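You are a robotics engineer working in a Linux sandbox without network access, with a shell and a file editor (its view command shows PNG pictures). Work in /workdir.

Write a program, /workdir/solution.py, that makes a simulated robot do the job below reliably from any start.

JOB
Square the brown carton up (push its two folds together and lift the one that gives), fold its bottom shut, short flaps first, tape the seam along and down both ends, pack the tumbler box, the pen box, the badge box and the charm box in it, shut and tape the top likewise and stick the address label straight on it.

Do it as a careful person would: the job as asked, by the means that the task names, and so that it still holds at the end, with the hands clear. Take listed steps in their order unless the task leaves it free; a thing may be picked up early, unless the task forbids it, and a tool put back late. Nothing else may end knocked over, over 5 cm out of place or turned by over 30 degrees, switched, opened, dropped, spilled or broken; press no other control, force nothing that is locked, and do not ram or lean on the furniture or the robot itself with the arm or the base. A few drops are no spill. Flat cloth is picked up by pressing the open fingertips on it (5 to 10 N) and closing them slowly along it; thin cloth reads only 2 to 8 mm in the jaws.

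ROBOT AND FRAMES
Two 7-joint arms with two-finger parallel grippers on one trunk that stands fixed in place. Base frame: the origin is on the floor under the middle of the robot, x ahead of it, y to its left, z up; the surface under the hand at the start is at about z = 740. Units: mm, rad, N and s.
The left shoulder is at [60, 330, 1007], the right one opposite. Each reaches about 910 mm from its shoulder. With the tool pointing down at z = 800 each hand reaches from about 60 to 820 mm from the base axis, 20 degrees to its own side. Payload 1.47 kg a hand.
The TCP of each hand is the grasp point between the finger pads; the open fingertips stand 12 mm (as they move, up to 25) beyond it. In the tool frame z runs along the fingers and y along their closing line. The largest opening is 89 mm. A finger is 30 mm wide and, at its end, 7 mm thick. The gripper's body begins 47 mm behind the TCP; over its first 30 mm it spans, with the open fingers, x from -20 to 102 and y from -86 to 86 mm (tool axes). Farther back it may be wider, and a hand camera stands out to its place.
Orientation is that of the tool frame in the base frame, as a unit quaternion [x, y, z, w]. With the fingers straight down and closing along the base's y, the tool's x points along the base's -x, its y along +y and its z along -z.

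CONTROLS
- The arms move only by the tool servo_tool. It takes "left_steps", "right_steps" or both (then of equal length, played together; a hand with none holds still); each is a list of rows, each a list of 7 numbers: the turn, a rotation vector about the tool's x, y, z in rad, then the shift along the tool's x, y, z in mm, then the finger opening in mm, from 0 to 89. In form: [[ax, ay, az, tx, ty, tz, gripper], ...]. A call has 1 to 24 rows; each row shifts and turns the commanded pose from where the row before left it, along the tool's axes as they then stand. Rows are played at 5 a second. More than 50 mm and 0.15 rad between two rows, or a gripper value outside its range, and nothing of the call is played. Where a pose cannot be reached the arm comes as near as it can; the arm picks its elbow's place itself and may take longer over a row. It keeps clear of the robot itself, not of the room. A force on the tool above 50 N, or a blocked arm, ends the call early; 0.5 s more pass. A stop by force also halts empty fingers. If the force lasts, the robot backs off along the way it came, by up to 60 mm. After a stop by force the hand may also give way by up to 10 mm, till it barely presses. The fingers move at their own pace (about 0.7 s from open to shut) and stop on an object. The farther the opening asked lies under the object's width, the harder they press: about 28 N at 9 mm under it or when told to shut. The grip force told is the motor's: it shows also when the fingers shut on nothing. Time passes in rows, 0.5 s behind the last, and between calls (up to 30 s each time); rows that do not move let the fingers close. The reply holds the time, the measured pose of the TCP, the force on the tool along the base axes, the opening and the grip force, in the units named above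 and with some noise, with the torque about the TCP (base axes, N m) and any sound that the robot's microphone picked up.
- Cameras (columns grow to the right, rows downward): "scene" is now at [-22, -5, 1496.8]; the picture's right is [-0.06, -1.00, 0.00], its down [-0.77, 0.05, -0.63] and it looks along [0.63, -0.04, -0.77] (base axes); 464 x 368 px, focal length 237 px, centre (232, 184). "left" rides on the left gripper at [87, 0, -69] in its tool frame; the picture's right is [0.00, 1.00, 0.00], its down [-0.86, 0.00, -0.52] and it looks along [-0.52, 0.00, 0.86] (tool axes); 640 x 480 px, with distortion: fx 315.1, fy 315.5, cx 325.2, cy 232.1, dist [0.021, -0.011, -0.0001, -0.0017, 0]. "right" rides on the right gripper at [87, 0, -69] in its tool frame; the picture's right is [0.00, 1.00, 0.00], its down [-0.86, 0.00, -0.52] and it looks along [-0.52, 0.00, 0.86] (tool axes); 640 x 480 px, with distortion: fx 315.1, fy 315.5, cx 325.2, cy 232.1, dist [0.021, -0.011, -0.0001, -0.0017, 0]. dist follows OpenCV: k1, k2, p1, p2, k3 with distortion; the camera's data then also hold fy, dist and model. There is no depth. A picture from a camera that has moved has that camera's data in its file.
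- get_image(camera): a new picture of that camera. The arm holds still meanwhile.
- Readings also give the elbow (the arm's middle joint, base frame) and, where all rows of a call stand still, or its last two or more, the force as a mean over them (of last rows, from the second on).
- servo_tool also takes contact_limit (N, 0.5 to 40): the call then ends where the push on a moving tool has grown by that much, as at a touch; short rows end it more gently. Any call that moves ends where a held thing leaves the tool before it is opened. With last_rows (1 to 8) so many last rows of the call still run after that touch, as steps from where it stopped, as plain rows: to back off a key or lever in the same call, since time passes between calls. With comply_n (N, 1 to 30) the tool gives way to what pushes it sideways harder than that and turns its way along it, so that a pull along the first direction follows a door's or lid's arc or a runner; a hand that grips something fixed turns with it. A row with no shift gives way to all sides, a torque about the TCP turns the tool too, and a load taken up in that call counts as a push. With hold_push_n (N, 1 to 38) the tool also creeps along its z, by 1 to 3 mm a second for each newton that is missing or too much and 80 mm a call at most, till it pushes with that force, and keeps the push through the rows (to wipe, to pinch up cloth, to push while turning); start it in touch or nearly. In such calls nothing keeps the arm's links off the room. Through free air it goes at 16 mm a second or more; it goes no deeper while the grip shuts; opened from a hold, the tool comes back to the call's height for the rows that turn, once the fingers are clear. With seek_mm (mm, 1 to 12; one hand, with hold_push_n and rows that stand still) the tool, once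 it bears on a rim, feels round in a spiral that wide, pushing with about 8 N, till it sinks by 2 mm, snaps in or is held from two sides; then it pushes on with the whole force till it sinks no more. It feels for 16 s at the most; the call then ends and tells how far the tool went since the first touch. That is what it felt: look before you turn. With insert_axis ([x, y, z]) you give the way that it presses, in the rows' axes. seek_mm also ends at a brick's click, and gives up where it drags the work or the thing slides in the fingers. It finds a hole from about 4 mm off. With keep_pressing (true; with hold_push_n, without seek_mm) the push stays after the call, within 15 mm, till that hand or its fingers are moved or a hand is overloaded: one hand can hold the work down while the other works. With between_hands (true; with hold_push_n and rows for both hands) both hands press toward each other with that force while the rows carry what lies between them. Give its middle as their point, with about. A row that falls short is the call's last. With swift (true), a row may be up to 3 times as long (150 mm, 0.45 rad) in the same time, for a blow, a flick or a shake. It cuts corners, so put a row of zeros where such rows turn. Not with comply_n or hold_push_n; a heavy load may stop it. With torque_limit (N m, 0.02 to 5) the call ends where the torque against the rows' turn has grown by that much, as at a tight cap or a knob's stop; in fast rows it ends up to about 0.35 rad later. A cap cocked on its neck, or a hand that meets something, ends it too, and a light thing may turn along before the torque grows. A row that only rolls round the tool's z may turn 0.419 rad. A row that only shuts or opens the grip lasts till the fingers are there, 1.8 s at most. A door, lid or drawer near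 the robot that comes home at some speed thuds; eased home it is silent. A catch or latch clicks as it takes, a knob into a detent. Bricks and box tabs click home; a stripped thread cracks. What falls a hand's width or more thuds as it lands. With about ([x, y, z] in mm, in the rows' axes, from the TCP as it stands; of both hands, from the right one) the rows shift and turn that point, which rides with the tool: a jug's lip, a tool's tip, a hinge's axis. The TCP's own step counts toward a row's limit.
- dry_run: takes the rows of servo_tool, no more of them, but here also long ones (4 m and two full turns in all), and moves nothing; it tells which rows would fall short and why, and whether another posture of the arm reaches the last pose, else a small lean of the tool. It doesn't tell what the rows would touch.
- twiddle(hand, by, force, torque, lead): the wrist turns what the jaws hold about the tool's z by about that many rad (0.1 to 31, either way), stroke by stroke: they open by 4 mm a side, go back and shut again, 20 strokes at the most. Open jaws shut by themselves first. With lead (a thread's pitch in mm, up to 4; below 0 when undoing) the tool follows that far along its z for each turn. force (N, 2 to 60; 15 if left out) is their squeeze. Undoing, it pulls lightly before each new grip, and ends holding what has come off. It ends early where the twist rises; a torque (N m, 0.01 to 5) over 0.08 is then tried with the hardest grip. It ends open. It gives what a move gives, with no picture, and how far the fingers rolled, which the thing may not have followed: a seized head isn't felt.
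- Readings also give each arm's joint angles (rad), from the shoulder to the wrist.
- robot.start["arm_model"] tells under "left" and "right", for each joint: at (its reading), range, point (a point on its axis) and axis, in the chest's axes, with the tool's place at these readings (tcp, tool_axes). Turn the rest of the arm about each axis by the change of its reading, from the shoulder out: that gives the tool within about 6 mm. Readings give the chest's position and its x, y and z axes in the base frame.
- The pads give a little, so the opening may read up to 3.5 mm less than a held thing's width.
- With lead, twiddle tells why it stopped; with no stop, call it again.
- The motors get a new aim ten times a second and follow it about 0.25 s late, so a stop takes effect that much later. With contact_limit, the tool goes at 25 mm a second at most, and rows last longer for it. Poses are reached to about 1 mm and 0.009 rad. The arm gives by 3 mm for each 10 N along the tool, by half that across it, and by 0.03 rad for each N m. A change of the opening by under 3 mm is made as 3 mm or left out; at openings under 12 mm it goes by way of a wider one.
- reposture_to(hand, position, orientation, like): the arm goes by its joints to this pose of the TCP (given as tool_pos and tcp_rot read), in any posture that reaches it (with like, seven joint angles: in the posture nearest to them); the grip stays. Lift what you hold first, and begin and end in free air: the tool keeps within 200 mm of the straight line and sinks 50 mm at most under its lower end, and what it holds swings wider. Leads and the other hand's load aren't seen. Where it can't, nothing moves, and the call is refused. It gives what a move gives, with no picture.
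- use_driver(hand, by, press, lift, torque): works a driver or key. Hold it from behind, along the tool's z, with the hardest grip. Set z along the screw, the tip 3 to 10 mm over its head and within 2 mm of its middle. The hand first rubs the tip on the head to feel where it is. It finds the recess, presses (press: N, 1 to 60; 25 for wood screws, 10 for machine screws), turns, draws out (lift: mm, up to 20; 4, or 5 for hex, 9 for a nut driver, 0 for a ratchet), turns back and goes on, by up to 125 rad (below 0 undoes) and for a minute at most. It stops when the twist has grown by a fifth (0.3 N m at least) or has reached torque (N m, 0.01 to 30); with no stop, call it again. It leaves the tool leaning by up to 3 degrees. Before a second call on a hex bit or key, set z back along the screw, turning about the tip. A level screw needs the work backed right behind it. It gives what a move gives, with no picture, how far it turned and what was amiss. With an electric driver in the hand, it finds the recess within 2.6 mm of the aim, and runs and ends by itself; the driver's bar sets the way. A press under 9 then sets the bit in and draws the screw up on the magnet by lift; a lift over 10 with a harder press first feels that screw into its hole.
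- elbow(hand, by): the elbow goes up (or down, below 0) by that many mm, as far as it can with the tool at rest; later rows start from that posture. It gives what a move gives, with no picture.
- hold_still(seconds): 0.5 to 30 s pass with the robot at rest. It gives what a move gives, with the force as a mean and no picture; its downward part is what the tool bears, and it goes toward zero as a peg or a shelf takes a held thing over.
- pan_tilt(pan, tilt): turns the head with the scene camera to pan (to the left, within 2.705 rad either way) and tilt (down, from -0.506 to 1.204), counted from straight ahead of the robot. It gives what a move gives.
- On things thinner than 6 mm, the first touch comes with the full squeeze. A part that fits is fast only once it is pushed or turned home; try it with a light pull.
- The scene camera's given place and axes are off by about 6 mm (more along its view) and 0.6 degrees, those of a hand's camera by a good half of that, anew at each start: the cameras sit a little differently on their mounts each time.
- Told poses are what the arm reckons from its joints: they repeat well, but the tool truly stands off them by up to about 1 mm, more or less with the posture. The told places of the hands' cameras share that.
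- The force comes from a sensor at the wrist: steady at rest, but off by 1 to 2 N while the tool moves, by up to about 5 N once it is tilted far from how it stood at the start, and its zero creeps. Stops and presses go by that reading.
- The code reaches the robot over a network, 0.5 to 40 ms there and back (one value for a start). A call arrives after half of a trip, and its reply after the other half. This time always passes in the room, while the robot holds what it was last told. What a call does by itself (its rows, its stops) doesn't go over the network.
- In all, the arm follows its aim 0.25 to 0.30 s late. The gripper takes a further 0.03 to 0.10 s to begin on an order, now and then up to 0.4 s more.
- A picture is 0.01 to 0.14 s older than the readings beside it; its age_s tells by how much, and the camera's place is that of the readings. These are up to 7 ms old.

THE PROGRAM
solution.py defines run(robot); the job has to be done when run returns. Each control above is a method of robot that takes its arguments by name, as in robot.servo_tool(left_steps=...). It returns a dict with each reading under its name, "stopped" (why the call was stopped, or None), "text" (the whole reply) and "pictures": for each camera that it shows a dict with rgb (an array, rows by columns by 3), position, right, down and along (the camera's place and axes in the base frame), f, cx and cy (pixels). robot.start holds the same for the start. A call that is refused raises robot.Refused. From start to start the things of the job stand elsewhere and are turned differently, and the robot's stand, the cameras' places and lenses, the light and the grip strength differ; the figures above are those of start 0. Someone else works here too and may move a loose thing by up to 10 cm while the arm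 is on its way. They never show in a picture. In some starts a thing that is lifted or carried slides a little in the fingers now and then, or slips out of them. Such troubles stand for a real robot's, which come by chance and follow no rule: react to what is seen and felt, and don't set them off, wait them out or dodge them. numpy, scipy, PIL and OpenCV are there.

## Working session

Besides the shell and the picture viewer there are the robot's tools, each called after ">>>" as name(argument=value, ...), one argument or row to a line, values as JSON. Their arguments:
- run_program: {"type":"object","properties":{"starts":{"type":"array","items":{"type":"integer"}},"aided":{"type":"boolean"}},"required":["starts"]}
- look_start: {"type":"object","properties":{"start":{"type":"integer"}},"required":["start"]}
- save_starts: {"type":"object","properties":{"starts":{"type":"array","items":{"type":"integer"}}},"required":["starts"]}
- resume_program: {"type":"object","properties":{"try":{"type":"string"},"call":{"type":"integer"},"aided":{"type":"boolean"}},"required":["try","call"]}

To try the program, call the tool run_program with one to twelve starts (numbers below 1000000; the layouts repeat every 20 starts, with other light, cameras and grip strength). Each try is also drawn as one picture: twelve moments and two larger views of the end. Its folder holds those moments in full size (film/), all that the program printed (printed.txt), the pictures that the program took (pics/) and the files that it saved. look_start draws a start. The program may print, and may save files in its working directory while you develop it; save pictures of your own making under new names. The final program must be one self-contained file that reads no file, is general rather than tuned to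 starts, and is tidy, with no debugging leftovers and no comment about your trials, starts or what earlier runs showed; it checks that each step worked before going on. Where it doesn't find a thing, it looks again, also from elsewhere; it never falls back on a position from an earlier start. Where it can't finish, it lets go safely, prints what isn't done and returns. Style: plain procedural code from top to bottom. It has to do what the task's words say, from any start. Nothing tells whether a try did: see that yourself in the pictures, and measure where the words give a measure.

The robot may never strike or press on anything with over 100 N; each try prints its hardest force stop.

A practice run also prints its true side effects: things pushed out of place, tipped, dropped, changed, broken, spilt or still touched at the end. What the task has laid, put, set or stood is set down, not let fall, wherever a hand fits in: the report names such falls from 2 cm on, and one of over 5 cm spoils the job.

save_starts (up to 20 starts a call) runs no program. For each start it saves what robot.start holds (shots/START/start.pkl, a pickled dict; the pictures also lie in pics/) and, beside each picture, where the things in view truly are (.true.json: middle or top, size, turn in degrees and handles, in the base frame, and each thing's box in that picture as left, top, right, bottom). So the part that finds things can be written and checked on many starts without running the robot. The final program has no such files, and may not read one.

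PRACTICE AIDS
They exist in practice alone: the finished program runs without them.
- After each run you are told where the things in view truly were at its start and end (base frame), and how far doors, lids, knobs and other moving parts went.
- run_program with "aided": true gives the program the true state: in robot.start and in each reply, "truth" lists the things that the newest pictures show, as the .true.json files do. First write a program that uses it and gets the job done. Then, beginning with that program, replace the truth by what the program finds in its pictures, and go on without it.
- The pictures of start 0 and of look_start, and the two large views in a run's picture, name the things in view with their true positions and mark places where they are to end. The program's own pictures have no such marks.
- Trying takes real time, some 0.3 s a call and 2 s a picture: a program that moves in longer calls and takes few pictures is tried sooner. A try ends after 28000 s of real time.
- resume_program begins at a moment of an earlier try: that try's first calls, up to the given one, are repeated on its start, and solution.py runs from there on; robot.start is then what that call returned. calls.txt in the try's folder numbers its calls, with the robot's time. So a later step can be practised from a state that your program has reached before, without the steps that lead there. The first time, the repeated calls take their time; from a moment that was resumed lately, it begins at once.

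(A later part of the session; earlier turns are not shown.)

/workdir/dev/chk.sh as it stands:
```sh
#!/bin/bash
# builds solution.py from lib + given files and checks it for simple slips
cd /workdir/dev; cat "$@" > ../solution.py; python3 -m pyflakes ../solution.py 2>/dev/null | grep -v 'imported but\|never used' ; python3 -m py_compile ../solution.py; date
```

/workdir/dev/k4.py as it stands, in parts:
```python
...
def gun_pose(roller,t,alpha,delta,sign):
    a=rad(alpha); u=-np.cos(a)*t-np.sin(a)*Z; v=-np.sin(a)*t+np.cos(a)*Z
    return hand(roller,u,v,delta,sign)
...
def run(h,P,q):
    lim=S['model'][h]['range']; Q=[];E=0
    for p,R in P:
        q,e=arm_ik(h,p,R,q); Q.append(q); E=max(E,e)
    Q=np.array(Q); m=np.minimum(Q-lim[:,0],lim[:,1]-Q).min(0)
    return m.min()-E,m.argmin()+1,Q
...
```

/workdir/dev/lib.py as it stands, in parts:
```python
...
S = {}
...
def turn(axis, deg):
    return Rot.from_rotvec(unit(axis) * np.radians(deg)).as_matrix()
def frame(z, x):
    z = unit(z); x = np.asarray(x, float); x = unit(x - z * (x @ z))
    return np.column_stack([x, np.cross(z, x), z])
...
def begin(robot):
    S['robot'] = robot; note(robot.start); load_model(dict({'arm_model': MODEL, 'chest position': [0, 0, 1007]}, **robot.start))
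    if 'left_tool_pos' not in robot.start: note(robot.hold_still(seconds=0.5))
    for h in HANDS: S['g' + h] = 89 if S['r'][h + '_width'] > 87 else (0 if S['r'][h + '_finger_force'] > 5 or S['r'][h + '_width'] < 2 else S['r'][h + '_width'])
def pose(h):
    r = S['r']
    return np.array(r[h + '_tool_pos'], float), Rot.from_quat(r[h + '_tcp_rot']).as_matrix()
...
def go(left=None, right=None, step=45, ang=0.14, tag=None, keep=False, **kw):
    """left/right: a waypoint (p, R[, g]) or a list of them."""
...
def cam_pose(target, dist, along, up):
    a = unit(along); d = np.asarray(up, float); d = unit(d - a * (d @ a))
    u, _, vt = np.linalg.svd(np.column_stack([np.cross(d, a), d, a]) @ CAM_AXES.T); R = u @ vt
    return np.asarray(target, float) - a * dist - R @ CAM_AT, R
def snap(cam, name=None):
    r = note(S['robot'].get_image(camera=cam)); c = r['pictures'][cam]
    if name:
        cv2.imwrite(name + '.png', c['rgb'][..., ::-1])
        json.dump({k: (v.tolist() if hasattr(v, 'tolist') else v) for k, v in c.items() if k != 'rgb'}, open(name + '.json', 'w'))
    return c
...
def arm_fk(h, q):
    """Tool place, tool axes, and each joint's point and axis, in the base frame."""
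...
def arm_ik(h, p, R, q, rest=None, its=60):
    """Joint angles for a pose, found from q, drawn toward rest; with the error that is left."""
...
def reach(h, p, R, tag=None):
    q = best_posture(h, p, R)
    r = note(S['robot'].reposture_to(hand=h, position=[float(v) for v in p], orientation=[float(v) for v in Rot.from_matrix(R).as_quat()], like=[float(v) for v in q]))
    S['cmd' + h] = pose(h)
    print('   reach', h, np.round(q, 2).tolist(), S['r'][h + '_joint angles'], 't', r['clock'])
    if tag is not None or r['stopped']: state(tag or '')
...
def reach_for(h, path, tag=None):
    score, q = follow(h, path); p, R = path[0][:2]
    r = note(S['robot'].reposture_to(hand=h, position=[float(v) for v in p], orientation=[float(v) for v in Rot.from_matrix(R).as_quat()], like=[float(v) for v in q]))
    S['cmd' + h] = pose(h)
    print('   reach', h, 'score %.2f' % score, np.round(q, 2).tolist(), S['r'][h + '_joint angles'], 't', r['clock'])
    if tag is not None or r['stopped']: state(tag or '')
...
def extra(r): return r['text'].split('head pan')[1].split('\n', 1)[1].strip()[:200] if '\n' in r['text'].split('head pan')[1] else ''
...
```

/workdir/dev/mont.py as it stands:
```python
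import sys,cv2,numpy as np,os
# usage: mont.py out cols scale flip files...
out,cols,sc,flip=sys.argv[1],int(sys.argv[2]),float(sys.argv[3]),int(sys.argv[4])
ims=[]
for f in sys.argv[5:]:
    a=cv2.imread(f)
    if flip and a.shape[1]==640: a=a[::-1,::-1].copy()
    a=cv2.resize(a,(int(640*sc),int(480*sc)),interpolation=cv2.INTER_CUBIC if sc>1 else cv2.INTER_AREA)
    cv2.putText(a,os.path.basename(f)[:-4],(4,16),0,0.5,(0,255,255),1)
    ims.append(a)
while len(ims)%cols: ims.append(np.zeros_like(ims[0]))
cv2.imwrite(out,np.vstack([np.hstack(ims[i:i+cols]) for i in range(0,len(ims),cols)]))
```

```bash
ls -la --time-style=full-iso /workdir/runs/02[2-5]*/printed.txt /workdir/runs/02[2-5]*/solution.py;  cat /workdir/runs/022*/printed.txt | cut -c1-700
```

```text
-rw-r--r-- 1 agent agent  4611 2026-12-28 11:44:48.759467542 +0000 /workdir/runs/022_start0/printed.txt
-rw-r--r-- 1 agent agent 14652 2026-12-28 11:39:19.829992202 +0000 /workdir/runs/022_start0/solution.py
-rw-r--r-- 1 agent agent  4616 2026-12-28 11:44:54.583467755 +0000 /workdir/runs/022_start20/printed.txt
-rw-r--r-- 1 agent agent 14652 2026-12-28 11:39:20.085385837 +0000 /workdir/runs/022_start20/solution.py
-rw-r--r-- 1 agent agent  4624 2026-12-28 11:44:47.767467506 +0000 /workdir/runs/022_start40/printed.txt
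-rw-r--r-- 1 agent agent 14652 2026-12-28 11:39:20.292533174 +0000 /workdir/runs/022_start40/solution.py
-rw-r--r-- 1 agent agent  4430 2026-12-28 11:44:57.527467863 +0000 /workdir/runs/022_start60/printed.txt
-rw-r--r-- 1 agent agent 14652 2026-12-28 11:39:16.494453361 +0000 /workdir/runs/022_start60/solution.py
[begin] t=0.0 l [ 379.4   96.5 1072.5] F[0. 0. 0.] w89 | r [ 391.3 -247.  1049.4] F[0. 0. 0.] w89 
--- 30 120 [ 520 -230  929]
   reach right [0.51, -0.6, -1.22, 2.37, -0.24, 0.67, -0.75] [0.496, -0.59, -1.21, 2.37, -0.222, 0.667, -0.764] t 4.7
0.3224327564239502 every row is in reach ['stopped', 'text', 'every row is in reach', 'pictures']
[0.656, -0.3, -0.778, 2.297, 1.161, 0.393, 1.396] [42.0, -390.1, 1297.9] 9.5
[0.517, -0.422, -0.517, 2.377, 0.935, 0.255, 1.62] [5.2, -391.0, 1293.0] 10.5
[0.293, -0.578, 0.009, 2.609, 0.824, 0.037, 1.913] [-51.0, -362.9, 1281.3] 11.7
[-0.03, -0.737, 0.632, 2.71, 0.789, -0.016, 2.224] [-103.9, -294.0, 1252.9] 12.8
[-0.253, -1.068, 1.119, 2.667, 0.731, 0.126, 2.569] [-166.0, -223.0, 1167.8] 14.0
[-0.272, -1.143, 1.216, 2.658, 0.737, 0.148, 2.632] [-175.9, -212.9, 1145.1] 14.9
[-0.298, -1.105, 1.361, 2.709, 0.791, 0.03, 2.679] [-171.0, -205.0, 1147.9] 15.8
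back [0.161, -0.332, -0.915, 2.375, 0.25, 0.668, -1.121]
--- 30 120 [ 520 -230  848]
   reach right [0.51, -0.6, -1.22, 2.37, -0.24, 0.67, -0.75] [0.496, -0.585, -1.208, 2.372, -0.225, 0.661, -0.764] t 24.7
2.3576085567474365 every row is in reach ['stopped', 'text', 'every row is in reach', 'pictures']
[1.061, -0.237, -1.197, 2.327, 1.536, 0.372, 0.979] [77.9, -398.0, 1296.0] 29.5
[0.929, -0.415, -0.876, 2.412, 1.408, 0.103, 1.066] [40.0, -424.1, 1288.9] 30.4
[0.422, -0.396, -0.11, 2.431, 2.386, -0.03, 0.314] [3.0, -362.1, 1296.8] 31.6
[-0.25, -0.586, 0.819, 2.466, 2.794, -0.037, 0.237] [-59.0, -260.0, 1270.9] 32.9
[-0.468, -0.901, 1.395, 2.349, 2.747, -0.204, 0.627] [-117.0, -183.0, 1196.0] 34.0
[-0.471, -0.88, 1.634, 2.431, 2.066, -0.29, 1.442] [-119.1, -180.1, 1190.9] 35.6
[-0.618, -0.7, 1.904, 2.599, 1.431, -0.517, 2.147] [-76.1, -173.0, 1220.1] 37.2
back [1.431, -1.497, -1.052, 1.892, 1.78, -1.508, -3.06]
--- 15 120 [ 520 -230  848]
   reach right [0.46, -0.29, -1.12, 2.21, -0.09, 0.88, -0.8] [0.435, -0.278, -1.105, 2.213, -0.061, 0.88, -0.819] t 48.6
2.6384003162384033 every row is in reach ['stopped', 'text', 'every row is in reach', 'pictures']
[0.663, -0.045, -0.974, 2.386, 1.95, 0.831, 0.618] [99.9, -353.9, 1301.1] 53.4
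[0.724, -0.339, -0.85, 2.435, 1.96, 0.489, 0.489] [38.0, -402.0, 1295.0] 54.4
[0.559, -0.487, -0.394, 2.58, 2.59, 0.323, -0.065] [-9.1, -396.9, 1289.0] 55.5
[0.07, -0.581, 0.412, 2.669, 3.067, 0.326, -0.241] [-62.1, -318.1, 1278.0] 57.5
[-0.386, -1.101, 1.311, 2.566, 3.049, 0.164, 0.403] [-157.0, -187.2, 1152.1] 58.7
   short right [ 4.3 -7.1  6.5] 1.4 [-0.4, -1.162, 1.382, 2.543, 3.081, 0.143, 0.438] 83]
[-0.4, -1.162, 1.382, 2.543, 3.081, 0.143, 0.438] [-163.9, -178.8, 1132.1] 59.4
   short right [ 4.4 -7.2 51.6] 1.3 [-0.398, -1.161, 1.381, 2.543, 3.081, 0.143, 0.438] 83]
[-0.398, -1.161, 1.381, 2.543, 3.081, 0.143, 0.438] [-164.1, -180.0, 1132.9] 60.2
back [-0.667, -0.12, -0.065, 2.208, 0.25, 0.902, -1.049]
--- 30 120 [ 470 -230  848]
   reach right [0.51, -0.6, -1.22, 2.37, -0.24, 0.67, -0.75] [0.49, -0.586, -1.204, 2.375, -0.218, 0.656, -0.77] t 69.9
0.2988133430480957 every row is in reach ['stopped', 'text', 'every row is in reach', 'pictures']
[0.792, -0.428, -0.927, 2.498, 1.436, 0.269, 1.005] [25.0, -426.1, 1287.1] 75.5
[0.654, -0.553, -0.621, 2.594, 1.293, 0.094, 1.194] [-15.1, -426.1, 1278.8] 76.6
[1.131, -0.745, -0.517, 2.789, 1.281, -0.532, 1.367] [13.1, -490.2, 1253.1] 77.8
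[1.339, -0.459, -0.253, 2.805, 1.354, -0.841, 1.648] [53.0, -414.9, 1292.0] 78.9
[1.461, -0.014, -0.035, 2.592, 1.527, -1.1, 1.728] [67.0, -281.9, 1301.1] 80.1
[1.48, 0.105, -0.007, 2.527, 1.559, -1.141, 1.73] [68.1, -246.9, 1293.0] 80.8
[1.473, 0.239, -0.002, 2.58, 1.47, -1.15, 1.941] [72.1, -210.0, 1279.1] 82.0
back [1.45, -1.513, -1.042, 1.885, 1.761, -1.527, -3.06]
--- 30 112 [ 520 -230  848]
   reach right [0.51, -0.6, -1.22, 2.37, -0.24, 0.67, -0.75] [0.496, -0.586, -1.211, 2.374, -0.227, 0.656, -0.764] t 93.9
3.096090316772461 every row is in reach ['stopped', 'text', 'every row is in reach', 'pictures']
[1.028, -0.37, -1.086, 2.381, 1.74, 0.129, 0.826] [57.0, -425.1, 1288.9] 98.8
[0.951, -0.449, -0.824, 2.379, 1.845, -0.089, 0.733] [36.1, -430.0, 1286.1] 99.8
[0.007, -0.38, 0.274, 2.388, 2.735, -0.047, 0.131] [-2.0, -316.0, 1298.0] 100.9
[-0.538, -0.665, 1.134, 2.374, 2.737, -0.113, 0.504] [-55.9, -205.2, 1251.2] 102.2
[-0.707, -0.88, 1.581, 2.154, 2.649, -0.356, 0.803] [-78.1, -143.1, 1193.0] 104.2
[-0.759, -0.869, 1.768, 2.138, 2.382, -0.445, 1.115] [-71.8, -133.9, 1188.0] 105.3
[-0.792, -0.937, 1.887, 2.211, 2.229, -0.394, 1.396] [-76.9, -120.0, 1167.0] 106.7
back [1.442, -1.497, -1.052, 1.883, 1.778, -1.515, -3.063]
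[begin] t=0.0 l [ 382.1   85.2 1072.3] F[0. 0. 0.] w89 | r [ 422.2 -189.3 1025.4] F[0. 0. 0.] w89 
--- 30 120 [ 520 -230  929]
   reach right [0.51, -0.6, -1.22, 2.37, -0.24, 0.67, -0.75] [0.494, -0.586, -1.21, 2.374, -0.216, 0.661, -0.773] t 5.0
0.38254618644714355 every row is in reach ['stopped', 'text', 'every row is in reach', 'pictures']
[0.646, -0.293, -0.773, 2.292, 1.157, 0.401, 1.41] [43.1, -389.0, 1298.0] 9.8
[0.51, -0.422, -0.51, 2.377, 0.934, 0.26, 1.616] [4.0, -391.1, 1292.9] 10.8
[0.305, -0.572, 0.002, 2.609, 0.838, 0.023, 1.894] [-49.0, -364.0, 1281.8] 12.0
[-0.035, -0.738, 0.635, 2.705, 0.799, -0.01, 2.218] [-105.2, -293.0, 1252.1] 13.2
[-0.257, -1.077, 1.124, 2.665, 0.728, 0.134, 2.571] [-166.9, -221.8, 1166.1] 14.4
[-0.278, -1.148, 1.222, 2.655, 0.737, 0.15, 2.639] [-176.0, -211.0, 1144.2] 15.2
[-0.298, -1.112, 1.363, 2.705, 0.792, 0.042, 2.684] [-171.0, -205.0, 1146.0] 16.2
back [0.161, -0.325, -0.915, 2.37, 0.269, 0.67, -1.131]
--- 30 120 [ 520 -230  848]
   reach right [0.51, -0.6, -1.22, 2.37, -0.24, 0.67, -0.75] [0.496, -0.586, -1.21, 2.372, -0.218, 0.663, -0.77] t 25.5
2.8656136989593506 every row is in reach ['stopped', 'text', 'every row is in reach', 'pictures']
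[1.072, -0.237, -1.201, 2.328, 1.531, 0.36, 0.984] [78.9, -398.0, 1296.0] 30.3
[0.941, -0.422, -0.885, 2.412, 1.426, 0.098, 1.044] [40.1, -426.9, 1287.8] 31.3
[0.438, -0.398, -0.127, 2.428, 2.395, -0.028, 0.298] [4.2, -363.9, 1297.0] 32.5
[-0.244, -0.583, 0.815, 2.466, 2.777, -0.038, 0.25] [-57.8, -260.9, 1271.0] 33.9
[-0.463, -0.888, 1.4, 2.351, 2.7, -0.211, 0.674] [-114.9, -184.9, 1199.0] 35.0
[-0.475, -0.864, 1.644, 2.44, 2.018, -0.304, 1.492] [-116.0, -179.9, 1194.0] 36.8
[-0.642, -0.661, 1.929, 2.59, 1.44, -0.552, 2.122] [-66.0, -174.0, 1227.0] 38.4
back [1.466, -1.538, -1.03, 1.88, 1.745, -1.548, -3.061]
--- 15 120 [ 520 -230  848]
   reach right [0.46, -0.29, -1.12, 2.21, -0.09, 0.88, -0.8] [0.426, -0.279, -1.096, 2.217, -0.066, 0.88, -0.808] t 49.6
3.2178151607513428 every row is in reach ['stopped', 'text', 'every row is in reach', 'pictures']
[0.674, -0.059, -0.981, 2.388, 1.944, 0.817, 0.621] [96.0, -357.1, 1300.8] 54.4
[0.714, -0.333, -0.848, 2.436, 1.958, 0.506, 0.487] [38.0, -401.0, 1294.8] 55.4
[0.553, -0.487, -0.387, 2.581, 2.581, 0.321, -0.054] [-10.0, -396.9, 1289.0] 56.6
[0.065, -0.583, 0.417, 2.672, 3.068, 0.33, -0.243] [-61.9, -316.9, 1278.1] 57.8
[-0.386, -1.101, 1.309, 2.566, 3.063, 0.166, 0.391] [-157.0, -187.0, 1151.9] 59.1
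   short right [ 4.3 -7.9  6.7] 1.2 [-0.398, -1.168, 1.382, 2.545, 3.081, 0.145, 0.438] 2]
[-0.398, -1.168, 1.382, 2.545, 3.081, 0.145, 0.438] [-165.1, -179.0, 1131.0] 59.9
   short right [ 4.4 -8.  51.8] 1.2 [-0.398, -1.166, 1.382, 2.546, 3.081, 0.145, 0.438] 2]
[-0.398, -1.166, 1.382, 2.546, 3.081, 0.145, 0.438] [-164.9, -180.0, 1132.0] 60.7
back [-0.658, -0.12, -0.075, 2.206, 0.25, 0.908, -1.049]
--- 30 120 [ 470 -230  848]
   reach right [0.51, -0.6, -1.22, 2.37, -0.24, 0.67, -0.75] [0.494, -0.581, -1.208, 2.37, -0.22, 0.661, -0.764] t 70.3
0.42956089973449707 every row is in reach ['stopped', 'text', 'every row is in reach', 'pictures']
[0.794, -0.442, -0.925, 2.505, 1.433, 0.265, 1.005] [22.0, -427.9, 1284.7] 75.1
[0.665, -0.553, -0.63, 2.59, 1.307, 0.089, 1.171] [-14.0, -427.0, 1279.2] 76.1
[1.15, -0.754, -0.529, 2.787, 1.283, -0.545, 1.36] [15.9, -494.1, 1252.0] 77.3
[1.367, -0.461, -0.281, 2.81, 1.342, -0.859, 1.653] [56.9, -416.9, 1291.9] 78.5
[1.491, -0.016, -0.07, 2.583, 1.538, -1.091, 1.712] [67.1, -283.0, 1301.1] 80.5
[1.513, 0.105, -0.038, 2.529, 1.559, -1.141, 1.737] [66.9, -247.1, 1292.9] 81.5
[1.503, 0.236, -0.033, 2.583, 1.468, -1.145, 1.939] [69.9, -211.1, 1279.7] 82.4
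back [1.428, -1.489, -1.065, 1.894, 1.787, -1.494, -3.065]
--- 30 112 [ 520 -230  848]
   reach right [0.51, -0.6, -1.22, 2.37, -0.24, 0.67, -0.75] [0.494, -0.586, -1.206, 2.374, -0.227, 0.66, -0.759] t 94.7
2.698997735977173 every row is in reach ['stopped', 'text', 'every row is in reach', 'pictures']
[1.037, -0.379, -1.093, 2.382, 1.71, 0.122, 0.846] [56.0, -427.0, 1287.9] 99.5
[0.892, -0.424, -0.784, 2.375, 1.92, -0.056, 0.667] [34.0, -421.1, 1289.1] 100.7
[0.038, -0.379, 0.244, 2.384, 2.717, -0.052, 0.14] [-0.8, -319.9, 1298.1] 103.0
[-0.539, -0.667, 1.133, 2.374, 2.745, -0.11, 0.508] [-56.1, -204.8, 1250.9] 104.3
[-0.71, -0.874, 1.593, 2.154, 2.63, -0.367, 0.815] [-77.1, -143.0, 1193.9] 105.5
[-0.749, -0.866, 1.763, 2.15, 2.363, -0.435, 1.131] [-72.9, -136.2, 1189.0] 106.9
[-0.808, -0.918, 1.904, 2.206, 2.206, -0.414, 1.414] [-71.9, -119.9, 1170.9] 108.4
back [1.45, -1.524, -1.04, 1.888, 1.756, -1.529, -3.063]
[begin] t=0.0 l [ 377.3  105.4 1070. ] F[0. 0. 0.] w89 | r [ 422.9 -188.9 1068.7] F[0. 0. 0.] w89 
--- 30 120 [ 520 -230  929]
   reach right [0.51, -0.6, -1.22, 2.37, -0.24, 0.66, -0.75] [0.496, -0.581, -1.208, 2.37, -0.218, 0.663, -0.764] t 4.9
0.3256680965423584 every row is in reach ['stopped', 'text', 'every row is in reach', 'pictures']
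[0.654, -0.311, -0.777, 2.302, 1.159, 0.391, 1.393] [40.0, -392.0, 1297.0] 9.8
[0.517, -0.419, -0.515, 2.374, 0.937, 0.255, 1.62] [5.2, -391.0, 1293.0] 10.8
[0.281, -0.578, 0.016, 2.608, 0.806, 0.045, 1.932] [-52.1, -360.8, 1280.9] 12.0
[-0.028, -0.733, 0.63, 2.712, 0.777, -0.023, 2.234] [-103.0, -293.9, 1252.9] 13.2
[-0.251, -1.07, 1.117, 2.665, 0.728, 0.131, 2.574] [-166.1, -222.9, 1168.1] 14.4
[-0.274, -1.148, 1.22, 2.658, 0.731, 0.15, 2.639] [-177.1, -212.0, 1143.9] 15.2
[-0.298, -1.108, 1.365, 2.709, 0.791, 0.028, 2.688] [-171.0, -204.8, 1147.0] 16.2
back [0.148, -0.316, -0.897, 2.367, 0.267, 0.674, -1.129]
--- 30 120 [ 520 -230  848]
   reach right [0.51, -0.6, -1.22, 2.37, -0.24, 0.66, -0.75] [0.499, -0.586, -1.211, 2.37, -0.218, 0.665, -0.77] t 25.2
2.2605624198913574 every row is in reach ['stopped', 'text', 'every row is in reach', 'pictures']
[1.075, -0.23, -1.21, 2.325, 1.52, 0.37, 0.988] [79.9, -397.0, 1295.9] 30.1
[0.956, -0.426, -0.899, 2.409, 1.447, 0.086, 1.021] [41.0, -428.1, 1287.1] 31.4
[0.466, -0.394, -0.141, 2.423, 2.361, -0.047, 0.339] [5.8, -365.9, 1297.0] 32.6
[-0.257, -0.597, 0.822, 2.475, 2.805, -0.028, 0.234] [-61.0, -257.9, 1269.0] 33.9
[-0.466, -0.901, 1.403, 2.351, 2.712, -0.208, 0.668] [-116.8, -183.0, 1195.9] 35.3
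[-0.475, -0.862, 1.639, 2.435, 2.044, -0.302, 1.457] [-116.1, -181.1, 1195.0] 36.8
[-0.632, -0.675, 1.918, 2.602, 1.412, -0.543, 2.149] [-70.1, -174.1, 1225.2] 38.4
back [1.442, -1.511, -1.051, 1.892, 1.768, -1.522, -3.061]
--- 15 120 [ 520 -230  848]
   reach right [0.46, -0.29, -1.12, 2.21, -0.09, 0.88, -0.8] [0.44, -0.278, -1.11, 2.211, -0.063, 0.881, -0.817] t 50.0
2.632483959197998 every row is in reach ['stopped', 'text', 'every row is in reach', 'pictures']
[0.672, -0.056, -0.979, 2.386, 1.944, 0.817, 0.62] [97.0, -356.2, 1301.1] 54.8
[0.719, -0.333, -0.853, 2.438, 1.967, 0.506, 0.478] [38.1, -402.2, 1294.9] 56.0
[0.557, -0.487, -0.391, 2.581, 2.58, 0.321, -0.054] [-9.0, -397.0, 1289.0] 57.2
[0.056, -0.581, 0.424, 2.669, 3.061, 0.328, -0.232] [-62.0, -315.0, 1277.9] 58.5
[-0.386, -1.096, 1.309, 2.559, 3.061, 0.155, 0.389] [-157.0, -187.2, 1152.9] 59.9
   short right [ 2.7 -5.4  5.4] 1.2 [-0.396, -1.164, 1.386, 2.541, 3.079, 0.138, 0.442] 2]
[-0.396, -1.164, 1.386, 2.541, 3.079, 0.138, 0.442] [-164.9, -180.1, 1130.9] 60.7
   short right [ 2.9 -6.  50.7] 1.3 [-0.394, -1.162, 1.384, 2.541, 3.077, 0.138, 0.44] 2]
[-0.394, -1.162, 1.384, 2.541, 3.077, 0.138, 0.44] [-164.9, -179.9, 1132.0] 61.5
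back [-0.675, -0.122, -0.058, 2.206, 0.248, 0.902, -1.047]
--- 30 120 [ 470 -230  848]
   reach right [0.51, -0.6, -1.22, 2.37, -0.24, 0.66, -0.75] [0.497, -0.583, -1.21, 2.37, -0.218, 0.665, -0.77] t 71.3
0.33128857612609863 every row is in reach ['stopped', 'text', 'every row is in reach', 'pictures']
[0.815, -0.438, -0.942, 2.496, 1.449, 0.257, 0.988] [25.0, -429.0, 1284.9] 76.1
[0.66, -0.553, -0.621, 2.595, 1.293, 0.084, 1.196] [-14.1, -425.9, 1279.0] 77.1
[1.126, -0.75, -0.513, 2.791, 1.281, -0.525, 1.363] [11.9, -491.1, 1253.0] 78.3
[1.335, -0.459, -0.255, 2.81, 1.342, -0.843, 1.658] [52.9, -414.9, 1292.1] 79.7
[1.461, -0.017, -0.035, 2.587, 1.536, -1.096, 1.716] [67.1, -282.8, 1300.9] 80.9
[1.48, 0.106, -0.007, 2.527, 1.555, -1.141, 1.735] [68.0, -247.0, 1293.2] 81.8
[1.531, 0.239, -0.063, 2.58, 1.473, -1.14, 1.939] [68.0, -210.1, 1279.0] 82.8
back [1.445, -1.515, -1.044, 1.888, 1.763, -1.518, -3.061]
--- 30 112 [ 520 -230  848]
   reach right [0.51, -0.6, -1.22, 2.37, -0.24, 0.66, -0.75] [0.497, -0.585, -1.211, 2.37, -0.218, 0.663, -0.768] t 94.6
3.043609857559204 every row is in reach ['stopped', 'text', 'every row is in reach', 'pictures']
[1.04, -0.37, -1.093, 2.374, 1.772, 0.117, 0.792] [58.1, -426.0, 1289.1] 99.4
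[0.92, -0.435, -0.805, 2.377, 1.895, -0.068, 0.684] [35.0, -424.9, 1288.0] 100.6
[0.016, -0.377, 0.271, 2.381, 2.721, -0.058, 0.147] [-1.1, -317.0, 1298.2] 101.8
[-0.541, -0.672, 1.133, 2.375, 2.749, -0.106, 0.497] [-56.9, -204.1, 1249.9] 103.1
[-0.709, -0.869, 1.599, 2.155, 2.606, -0.368, 0.85] [-77.0, -143.9, 1194.9] 104.3
[-0.75, -0.871, 1.751, 2.138, 2.417, -0.433, 1.068] [-73.0, -134.9, 1189.0] 105.6
[-0.799, -0.932, 1.904, 2.224, 2.169, -0.401, 1.466] [-75.1, -119.0, 1168.1] 106.9
back [1.433, -1.494, -1.051, 1.888, 1.778, -1.515, -3.063]
[begin] t=0.0 l [ 381.    89.4 1064.2] F[0. 0. 0.] w89 | r [ 422.9 -267.1 1097. ] F[0. 0. 0.] w89 
--- 30 120 [ 520 -230  929]
   reach right [0.5, -0.6, -1.22, 2.37, -0.24, 0.67, -0.75] [0.489, -0.579, -1.206, 2.374, -0.201, 0.66, -0.785] t 5.5
0.7727408409118652 every row is in reach ['stopped', 'text', 'every row is in reach', 'pictures']
[0.665, -0.3, -0.787, 2.295, 1.15, 0.387, 1.41] [41.9, -391.2, 1297.9] 11.1
[0.527, -0.424, -0.525, 2.377, 0.93, 0.251, 1.62] [5.0, -392.0, 1293.0] 12.2
[0.278, -0.578, 0.019, 2.608, 0.799, 0.049, 1.943] [-52.0, -360.8, 1281.0] 13.4
[-0.014, -0.728, 0.614, 2.714, 0.777, -0.026, 2.229] [-103.0, -297.0, 1254.0] 14.7
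[-0.257, -1.07, 1.122, 2.662, 0.742, 0.134, 2.56] [-165.8, -222.0, 1168.0] 16.6
[-0.279, -1.152, 1.225, 2.656, 0.747, 0.147, 2.628] [-177.0, -211.1, 1143.1] 17.4
[-0.304, -1.112, 1.374, 2.707, 0.806, 0.026, 2.679] [-170.8, -204.0, 1146.0] 18.4
back [0.148, -0.325, -0.902, 2.368, 0.258, 0.675, -1.119]
--- 30 120 [ 520 -230  848]
   reach right [0.5, -0.6, -1.22, 2.37, -0.24, 0.67, -0.75] [0.499, -0.586, -1.211, 2.37, -0.22, 0.665, -0.766] t 27.6
2.3477039337158203 every row is in reach ['stopped', 'text', 'every row is in reach', 'pictures']
[1.056, -0.234, -1.192, 2.33, 1.538, 0.372, 0.97] [78.1, -397.0, 1296.0] 32.4
[0.927, -0.412, -0.874, 2.412, 1.403, 0.103, 1.073] [40.0, -423.0, 1289.0] 33.4
[0.442, -0.398, -0.126, 2.433, 2.361, -0.024, 0.34] [4.0, -364.0, 1296.8] 34.6
[-0.253, -0.588, 0.815, 2.466, 2.815, -0.037, 0.208] [-59.1, -260.0, 1270.8] 35.9
[-0.468, -0.897, 1.41, 2.351, 2.691, -0.215, 0.693] [-116.0, -182.9, 1196.1] 37.1
[-0.469, -0.88, 1.623, 2.429, 2.089, -0.278, 1.407] [-119.1, -180.1, 1192.0] 38.8
[-0.628, -0.693, 1.915, 2.594, 1.436, -0.525, 2.142] [-73.2, -171.9, 1221.0] 40.3
back [1.445, -1.508, -1.045, 1.887, 1.766, -1.52, -3.061]
--- 15 120 [ 520 -230  848]
   reach right [0.46, -0.29, -1.12, 2.21, -0.09, 0.88, -0.8] [0.436, -0.276, -1.107, 2.211, -0.059, 0.885, -0.82] t 51.7
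3.0349957942962646 every row is in reach ['stopped', 'text', 'every row is in reach', 'pictures']
[0.661, -0.047, -0.97, 2.384, 1.951, 0.826, 0.614] [99.0, -355.1, 1300.8] 56.6
[0.71, -0.33, -0.845, 2.436, 1.969, 0.506, 0.482] [37.9, -400.0, 1295.2] 57.7
[0.552, -0.489, -0.386, 2.583, 2.578, 0.321, -0.052] [-10.0, -396.1, 1289.0] 58.9
[0.052, -0.585, 0.429, 2.67, 3.067, 0.33, -0.232] [-62.9, -314.1, 1278.0] 60.1
[-0.379, -1.1, 1.306, 2.567, 3.058, 0.168, 0.389] [-158.0, -188.0, 1151.9] 62.1
[-0.398, -1.162, 1.384, 2.539, 3.081, 0.14, 0.435] [-164.0, -180.0, 1133.0] 62.9
[-0.4, -1.164, 1.388, 2.541, 3.081, 0.141, 0.44] [-163.9, -178.9, 1131.1] 64.5
back [-0.646, -0.122, -0.089, 2.21, 0.251, 0.906, -1.054]
--- 30 120 [ 470 -230  848]
   reach right [0.5, -0.6, -1.22, 2.37, -0.24, 0.67, -0.75] [0.494, -0.586, -1.21, 2.374, -0.22, 0.66, -0.77] t 74.0
0.31722307205200195 every row is in reach ['stopped', 'text', 'every row is in reach', 'pictures']
[0.796, -0.429, -0.925, 2.498, 1.424, 0.265, 1.019] [25.0, -426.1, 1287.1] 78.8
[0.672, -0.559, -0.634, 2.592, 1.319, 0.08, 1.159] [-14.0, -429.1, 1278.1] 79.8
[1.133, -0.747, -0.513, 2.782, 1.307, -0.531, 1.346] [13.0, -491.1, 1252.9] 81.0
[1.342, -0.463, -0.267, 2.808, 1.344, -0.843, 1.648] [54.2, -416.0, 1292.1] 83.0
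[1.471, -0.012, -0.044, 2.585, 1.534, -1.094, 1.716] [67.0, -282.0, 1301.1] 84.2
[1.491, 0.101, -0.017, 2.534, 1.553, -1.143, 1.74] [67.9, -248.0, 1293.0] 84.9
[1.482, 0.243, -0.01, 2.574, 1.47, -1.154, 1.939] [70.9, -209.1, 1279.2] 86.7
back [1.445, -1.51, -1.047, 1.887, 1.768, -1.522, -3.06]
--- 30 112 [ 520 -230  848]
   reach right [0.5, -0.6, -1.22, 2.37, -0.24, 0.67, -0.75] [0.496, -0.586, -1.208, 2.372, -0.223, 0.661, -0.766] t 98.2
3.363354444503784 every row is in reach ['stopped', 'text', 'every row is in reach', 'pictures']
[1.035, -0.37, -1.087, 2.375, 1.756, 0.119, 0.806] [57.8, -424.9, 1288.8] 103.0
[0.934, -0.442, -0.817, 2.381, 1.857, -0.07, 0.723] [34.8, -427.0, 1286.9] 104.1
[0.009, -0.384, 0.276, 2.389, 2.723, -0.051, 0.148] [-2.8, -315.9, 1298.2] 105.3
[-0.541, -0.661, 1.134, 2.372, 2.742, -0.113, 0.501] [-55.1, -206.1, 1252.0] 106.5
[-0.698, -0.887, 1.557, 2.152, 2.716, -0.353, 0.73] [-80.0, -143.9, 1193.0] 108.4
[-0.759, -0.885, 1.758, 2.133, 2.412, -0.435, 1.08] [-74.2, -132.0, 1185.0] 109.8
[-0.796, -0.932, 1.901, 2.224, 2.182, -0.398, 1.452] [-75.7, -120.0, 1168.0] 111.0
back [1.433, -1.491, -1.059, 1.892, 1.784, -1.506, -3.06]
```

```bash
cd /workdir/dev; cat > k6.py <<'E'
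exec(open('/workdir/dev/k4.py').read().split("if __name__")[0])
import sys
def tape(c,t,top,delta,sign):
    c=np.array([c[0],c[1],top])
    W=[gun_pose(c+s*t+dz*Z,t,a,delta,sign) for s,dz,a in [(-155,-42,84),(-135,0,78),(-90,12,74),(-40,12,68),(0,12,64),(40,12,58),(80,12,53),(120,12,48),(135,0,45),(135,-45,45)]]
    return W
seeds=[np.array([0.3-j3*0.6,j2,j3,2.2,j5,j6,j7]) for j2,j3 in((-0.3,0),(-0.5,-0.9),(-1.2,-1.4)) for j5,j6 in((0,-0.7),(1.5,0.7),(-1.5,-0.7),(-1.5,0.7),(1.5,-0.7)) for j7 in (-1.5,1.5)]
def best(T):
    out=(-9,None,None)
    for s in seeds:
        q,e=arm_ik('right',*T[0],s,its=25)
        if e>1: continue
        m,j,Q=run('right',T,q)
        sing=np.abs(Q[:,5]).min() if abs(np.sign(Q[:,5]).sum())==len(Q) else 0
        sc=min(m,sing)
        if sc>out[0]: out=(sc,j,Q)
    return out
for sign,delta in eval(sys.argv[1]):
  for az in (110,120):
    t=turn(Z,az)@X; print(sign,delta,az)
    for c,top in (((470,-230),929),((530,-230),929),((470,-230),848),((530,-230),848)):
        sc,j,Q=best(tape(c,t,top,delta,sign)); print('   ',c,top,'%.2f j%d'%(sc,j),Q[0],Q[-1])
E
(python3 k6.py "[(1,30),(1,0)]" > ../tmp/o1 & python3 k6.py "[(-1,0),(-1,15)]" > ../tmp/o2; wait); cat ../tmp/o1 ../tmp/o2
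```

```text
1 30 110
    (470, -230) 929 0.40 j2 [ 0.02 -0.19 -0.58  2.31 -1.82 -0.66 -1.99] [-0.76 -1.44  1.13  2.11 -2.26 -0.69 -0.52]
    (530, -230) 929 0.34 j6 [ 1.41 -0.77 -1.15  2.07  2.09 -0.46  0.3 ] [ 0.88  0.29  0.38  2.12  1.55 -1.19  1.47]
    (470, -230) 848 0.16 j4 [ 1.04 -0.79 -1.03  2.68  1.01 -0.27  1.4 ] [ 1.32  0.4   0.06  2.29  1.58 -1.2   1.79]
    (530, -230) 848 0.35 j4 [ 1.43 -0.87 -1.26  2.42  1.24 -0.41  1.08] [ 2.01  0.63 -0.86  2.21  1.74 -0.71  1.73]
1 30 120
    (470, -230) 929 0.40 j2 [-0.02  0.02 -0.56  2.13 -1.79 -0.89 -2.04] [-0.48 -1.35  1.04  2.39 -2.15 -0.55 -0.82]
    (530, -230) 929 0.42 j6 [ 1.73 -1.15 -1.15  1.89  1.9  -0.77  0.12] [ 1.59  0.06 -0.3   2.42  1.48 -1.02  1.58]
    (470, -230) 848 0.04 j5 [ 1.34 -0.71 -1.59  2.14 -2.74 -0.29 -1.47] [-0.48 -1.55  1.21  2.56 -1.78 -0.54 -0.98]
    (530, -230) 848 0.20 j4 [ 1.65 -1.13 -1.31  2.09  1.75 -0.55  0.25] [ 2.02  0.36 -0.76  2.55  1.33 -0.87  2.02]
1 0 110
    (470, -230) 929 -0.01 j5 [ 1.12 -1.45 -1.42  2.43 -2.83  0.07 -1.8 ] [ 1.65 -0.44 -0.55  2.78 -2.3   1.2  -1.49]
    (530, -230) 929 0.17 j7 [ 1.42 -0.82 -1.74  2.54 -0.78 -0.73  2.72] [ 1.29  0.29 -0.27  2.59  0.71 -1.32  2.24]
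    (470, -230) 848 -0.26 j5 [ 1.12 -1.64 -1.63  2.45 -3.05  0.08 -1.85] [ 2.5  -0.87 -1.52  2.86 -2.73  1.75 -1.69]
    (530, -230) 848 -0.23 j5 [ 1.33 -1.65 -1.61  2.27 -3.05  0.11 -1.85] [ 2.42 -1.02 -1.63  2.74 -2.95  1.61 -1.83]
1 0 120
    (470, -230) 929 -0.01 j4 [ 1.23 -1.28 -1.61  2.59 -0.98 -0.3   2.59] [ 0.89  0.12  0.33  2.89  0.69 -1.48  2.24]
    (530, -230) 929 0.09 j4 [ 1.42 -1.38 -1.48  2.49 -0.17 -0.27  1.84] [ 1.94  0.28 -1.02  2.83  0.42 -1.32  2.51]
    (470, -230) 848 -0.21 j5 [ 1.31 -1.61 -1.64  2.24 -2.96 -0.12 -1.93] [ 2.21 -0.99 -1.47  3.03 -2.98  1.56 -1.79]
    (530, -230) 848 -0.29 j7 [ 0.01  0.71 -0.56  2.14 -0.88 -1.62 -2.74] [ 2.06  1.08 -1.13  2.82  0.44 -1.31 -2.98]
-1 0 110
    (470, -230) 929 0.07 j4 [ 1.12 -1.48 -1.43  2.44 -2.76  0.08  1.24] [ 1.75 -0.48 -0.65  2.78 -2.32  1.24  1.62]
    (530, -230) 929 0.21 j4 [ 1.41 -0.88 -1.71  2.56 -0.74 -0.7  -0.5 ] [ 1.33  0.29 -0.31  2.6   0.71 -1.31 -0.89]
    (470, -230) 848 -0.25 j5 [ 1.12 -1.64 -1.63  2.45 -3.05  0.09  1.28] [ 2.51 -0.89 -1.53  2.86 -2.74  1.76  1.44]
    (530, -230) 848 -0.10 j6 [-0.13  0.55 -0.37  2.39 -0.78 -1.53  0.19] [ 0.86  0.59  0.15  2.52  0.63 -1.59 -0.87]
-1 0 120
    (470, -230) 929 -0.01 j4 [ 1.24 -1.25 -1.62  2.58 -1.05 -0.32 -0.48] [ 0.86  0.12  0.35  2.89  0.69 -1.49 -0.91]
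    (530, -230) 929 0.15 j6 [ 1.46 -1.22 -1.68  2.37 -1.05 -0.34 -0.44] [ 1.27  0.17 -0.32  2.81  0.45 -1.39 -0.81]
    (470, -230) 848 -0.26 j5 [ 1.31 -1.6  -1.62  2.23 -3.05 -0.12  1.32] [ 2.2  -0.87 -1.39  3.02 -2.89  1.54  1.46]
    (530, -230) 848 -0.28 j6 [ 0.02  0.71 -0.57  2.14 -0.87 -1.63  0.41] [ 1.09  0.54 -0.16  2.73  0.43 -1.65 -0.66]
-1 15 110
    (470, -230) 929 0.14 j4 [ 1.04 -1.24 -1.37  2.52 -1.95  0.15  0.65] [ 1.45 -0.36 -0.27  2.64 -1.86  1.1   1.48]
    (530, -230) 929 0.26 j4 [ 1.28 -1.32 -1.42  2.35 -2.    0.26  0.64] [ 1.87 -0.37 -0.83  2.55 -2.06  1.12  1.45]
    (470, -230) 848 0.11 j4 [ 1.37 -0.38 -1.93  2.71 -0.98 -0.85 -0.08] [ 2.7   1.46 -1.7   2.76 -0.7  -0.26  1.27]
    (530, -230) 848 0.18 j4 [ 1.31 -1.51 -1.59  2.37 -2.31  0.29  0.7 ] [ 2.53 -0.8  -1.48  2.63 -2.39  1.59  1.4 ]
-1 15 120
    (470, -230) 929 0.00 j4 [ 1.24 -0.93 -1.49  2.18 -2.47 -0.27  1.3 ] [ 0.79 -0.6   0.28  2.79 -1.94  0.68  1.56]
    (530, -230) 929 0.23 j4 [ 1.58 -0.53 -1.96  2.14 -1.58 -0.6   0.6 ] [-0.44 -0.74  1.46  2.83  0.57 -0.64 -0.38]
    (470, -230) 848 0.01 j4 [ 1.22 -1.09 -1.62  2.67 -0.58 -0.27 -0.84] [ 0.97  0.35  0.39  2.76  1.01 -1.47 -0.92]
    (530, -230) 848 0.06 j4 [ 1.44 -1.16 -1.53  2.51  0.17 -0.26 -1.49] [ 2.13  0.59 -1.    2.78  0.76 -1.02 -0.46]
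```

```bash
cd /workdir/dev; cat > k7.py <<'E'
exec(open('/workdir/dev/k6.py').read().split("def best")[0])
def smin(q):
    p0,R0,pts,axes=arm_fk('right',q); J=np.vstack([np.cross(axes,p0-pts).T/300,axes.T]); return np.linalg.svd(J)[1][-1]
seeds=[np.array(s) for s in ([1.7,-1.15,-1.15,1.9,1.9,-0.77,0.1],[1.3,-0.8,-1.0,2.3,1.5,-0.4,0.8],[0,0,-0.56,2.13,-1.8,-0.9,-2.0],[0.65,-0.3,-0.8,2.3,1.2,0.4,1.4],[0.7,-1.0,-0.9,2.5,-1.5,0.4,-2.3],[0.1,0.2,-0.4,2.2,1.5,0.8,1.0])]
delta=int(sys.argv[1])
for az in (112,120):
    t=turn(Z,az)@X; print(delta,az)
    for top in (929,848):
      for c in ((470,-170),(470,-250),(540,-170),(540,-250)):
        T=tape(c,t,top,delta,1); o=[]
        for s in seeds:
            q,e=arm_ik('right',*T[0],s,its=25); m,j,Q=run('right',T,q); o.append('%5.2f j%d %.2f |'%(m,j,min(map(smin,Q))))
        print('  ',top,c,*o)
E
(python3 k7.py 30 > ../tmp/o1 & python3 k7.py 42 > ../tmp/o2; wait); cat ../tmp/o1 ../tmp/o2
```

```text
30 112
   929 (470, -170)  0.22 j6 0.16 |  0.13 j6 0.15 |  0.27 j2 0.13 | -0.24 j7 0.13 |  0.18 j7 0.19 | -0.18 j7 0.14 |
   929 (470, -250)  0.19 j6 0.21 |  0.20 j6 0.18 |  0.33 j2 0.16 | -0.14 j7 0.20 | -0.24 j7 0.24 | -0.02 j7 0.22 |
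   929 (540, -170)  0.43 j6 0.15 |  0.35 j6 0.14 |  0.28 j5 0.09 | -0.24 j7 0.11 |  0.17 j7 0.16 | -0.17 j7 0.12 |
   929 (540, -250)  0.36 j6 0.18 |  0.33 j6 0.14 |  0.39 j5 0.11 |  0.20 j7 0.15 | -0.24 j7 0.18 |  0.18 j7 0.13 |
   848 (470, -170)  0.24 j4 0.16 |  0.20 j4 0.16 | -0.07 j7 0.09 | -0.28 j5 0.11 |  0.21 j4 0.17 | -0.17 j5 0.10 |
   848 (470, -250)  0.11 j4 0.09 |  0.10 j4 0.08 | -0.08 j4 0.08 |  0.11 j4 0.05 | -0.00 j7 0.10 |  0.02 j5 0.08 |
   848 (540, -170)  0.61 j4 0.16 |  0.56 j4 0.15 | -0.29 j7 0.09 | -0.28 j5 0.09 |  0.39 j4 0.17 | -0.23 j5 0.08 |
   848 (540, -250)  0.40 j4 0.08 |  0.27 j4 0.05 | -0.27 j7 0.09 | -0.30 j5 0.09 |  0.05 j7 0.05 | -0.30 j5 0.10 |
30 120
   929 (470, -170)  0.21 j6 0.19 |  0.16 j6 0.16 |  0.60 j2 0.14 | -0.16 j7 0.17 | -0.11 j7 0.22 | -0.02 j7 0.19 |
   929 (470, -250)  0.35 j6 0.20 |  0.34 j6 0.20 |  0.44 j4 0.17 | -0.02 j7 0.24 | -18.34 j7 0.41 |  0.07 j4 0.21 |
   929 (540, -170)  0.41 j6 0.16 |  0.39 j6 0.13 |  0.48 j5 0.09 | -0.07 j7 0.13 | -0.20 j7 0.17 |  0.23 j7 0.12 |
   929 (540, -250)  0.42 j6 0.17 |  0.42 j6 0.16 |  0.54 j6 0.10 |  0.35 j4 0.15 | -21.55 j7 0.39 |  0.26 j4 0.12 |
   848 (470, -170)  0.17 j4 0.08 |  0.17 j4 0.08 | -0.14 j7 0.09 | -0.23 j5 0.07 |  0.25 j4 0.09 | -0.19 j5 0.09 |
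   848 (470, -250)  0.09 j4 0.11 |  0.09 j4 0.11 | -0.15 j4 0.09 |  0.03 j4 0.07 | -26.12 j7 0.28 |  0.08 j5 0.10 |
   848 (540, -170)  0.43 j4 0.06 |  0.43 j4 0.06 | -0.29 j7 0.09 | -0.29 j5 0.09 |  0.29 j7 0.04 | -0.29 j5 0.10 |
   848 (540, -250)  0.17 j4 0.10 |  0.29 j4 0.09 | -0.28 j7 0.11 | -0.28 j5 0.05 | -19.74 j7 0.27 | -0.28 j5 0.11 |
42 112
   929 (470, -170)  0.19 j6 0.27 |  0.12 j6 0.25 | -0.27 j5 0.18 | -0.27 j7 0.26 | -0.09 j7 0.34 | -0.28 j7 0.26 |
   929 (470, -250)  0.25 j6 0.29 |  0.21 j6 0.28 | -0.25 j5 0.22 | -0.26 j7 0.29 | -0.29 j7 0.38 | -0.30 j7 0.29 |
   929 (540, -170)  0.34 j5 0.10 |  0.27 j5 0.13 | -11.23 j5 0.14 | -0.30 j7 0.20 |  0.04 j7 0.32 | -0.27 j7 0.21 |
   929 (540, -250)  0.48 j6 0.21 |  0.35 j6 0.22 | -0.27 j5 0.16 | -0.30 j7 0.23 | -0.29 j7 0.36 | -0.26 j7 0.25 |
   848 (470, -170)  0.29 j6 0.18 |  0.17 j6 0.17 |  0.01 j5 0.11 | -0.29 j7 0.12 |  0.13 j7 0.21 | -0.29 j7 0.13 |
   848 (470, -250)  0.23 j6 0.23 |  0.24 j6 0.20 |  0.33 j5 0.14 | -0.29 j7 0.17 | -0.20 j7 0.26 | -0.28 j7 0.18 |
   848 (540, -170)  0.32 j5 0.10 |  0.46 j6 0.14 | -0.28 j5 0.08 | -0.27 j7 0.11 |  0.12 j7 0.20 | -0.28 j7 0.12 |
   848 (540, -250)  0.51 j6 0.20 |  0.49 j6 0.15 | -0.28 j5 0.10 | -0.25 j7 0.14 | -0.22 j7 0.23 | -0.29 j7 0.15 |
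42 120
   929 (470, -170)  0.30 j6 0.27 |  0.25 j6 0.26 | -0.29 j5 0.20 | -0.27 j7 0.26 | -0.14 j7 0.35 | -0.26 j7 0.27 |
   929 (470, -250)  0.23 j6 0.30 |  0.21 j6 0.29 | -0.25 j5 0.22 | -0.28 j7 0.30 | -7.29 j7 0.46 | -0.19 j7 0.31 |
   929 (540, -170)  0.49 j6 0.15 |  0.42 j6 0.18 | -0.28 j5 0.14 | -0.26 j7 0.22 | -0.29 j7 0.34 | -0.26 j7 0.24 |
   929 (540, -250)  0.35 j6 0.25 |  0.32 j6 0.24 | -0.26 j5 0.17 | -0.26 j7 0.26 | -14.30 j7 0.42 | -0.25 j7 0.27 |
   848 (470, -170)  0.29 j6 0.22 |  0.23 j6 0.18 |  0.22 j5 0.13 | -0.27 j7 0.15 | -0.14 j7 0.24 | -0.30 j7 0.17 |
   848 (470, -250)  0.30 j6 0.22 |  0.24 j6 0.20 |  0.27 j5 0.15 | -0.25 j7 0.20 | -12.39 j7 0.39 | -0.19 j7 0.22 |
   848 (540, -170)  0.60 j6 0.16 |  0.46 j6 0.13 | -0.30 j5 0.09 | -0.29 j7 0.13 | -0.11 j7 0.22 | -0.28 j7 0.13 |
   848 (540, -250)  0.49 j4 0.20 |  0.41 j6 0.16 |  0.01 j5 0.09 | -0.30 j7 0.16 | -13.91 j7 0.34 | -0.19 j7 0.15 |
```

```bash
cd /workdir/dev; cat > e19.py <<'E'
def run(robot):
    begin(robot)
    L = np.array([650, 75, 830.])
    go(left=(pose('left')[0] + [0, 150, 0], None, 24))
    reach('right', *cam_pose(L - 20 * X, 190, [0.25, 1, -0.28], Z)); snap('right', 'r0')
    R = frame(X, -Y); P = lambda back, dz=0, g=24: (L + [-57 + 15 - 25 - back, 0, dz], R, g)
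    reach_for('left', [P(60, 80), P(0)])
    go(left=P(40)); snap('left', 'l0'); snap('right', 'r1')
    go(left=P(0), step=10, tag='at'); snap('right', 'r2'); snap('left', 'l1')
    go(left=P(0, 0, 0), keep=True, tag='shut'); print(S['r']['left_width'], S['r']['left_finger_force']); snap('right', 'r3')
    for dz in (5, 15, 30, 50):
        r = go(left=P(0, dz, 0), keep=True, step=5, tag='up %d' % dz); print(extra(r)); snap('right', 'r%d' % (dz + 100))
    snap('left', 'l2')
E
./chk.sh lib.py e19.py; cd /workdir;  python3 dev/mont.py tmp/a.png 1 1.5 1 runs/004_start0/label1.png
```

```text
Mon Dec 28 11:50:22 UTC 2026
```

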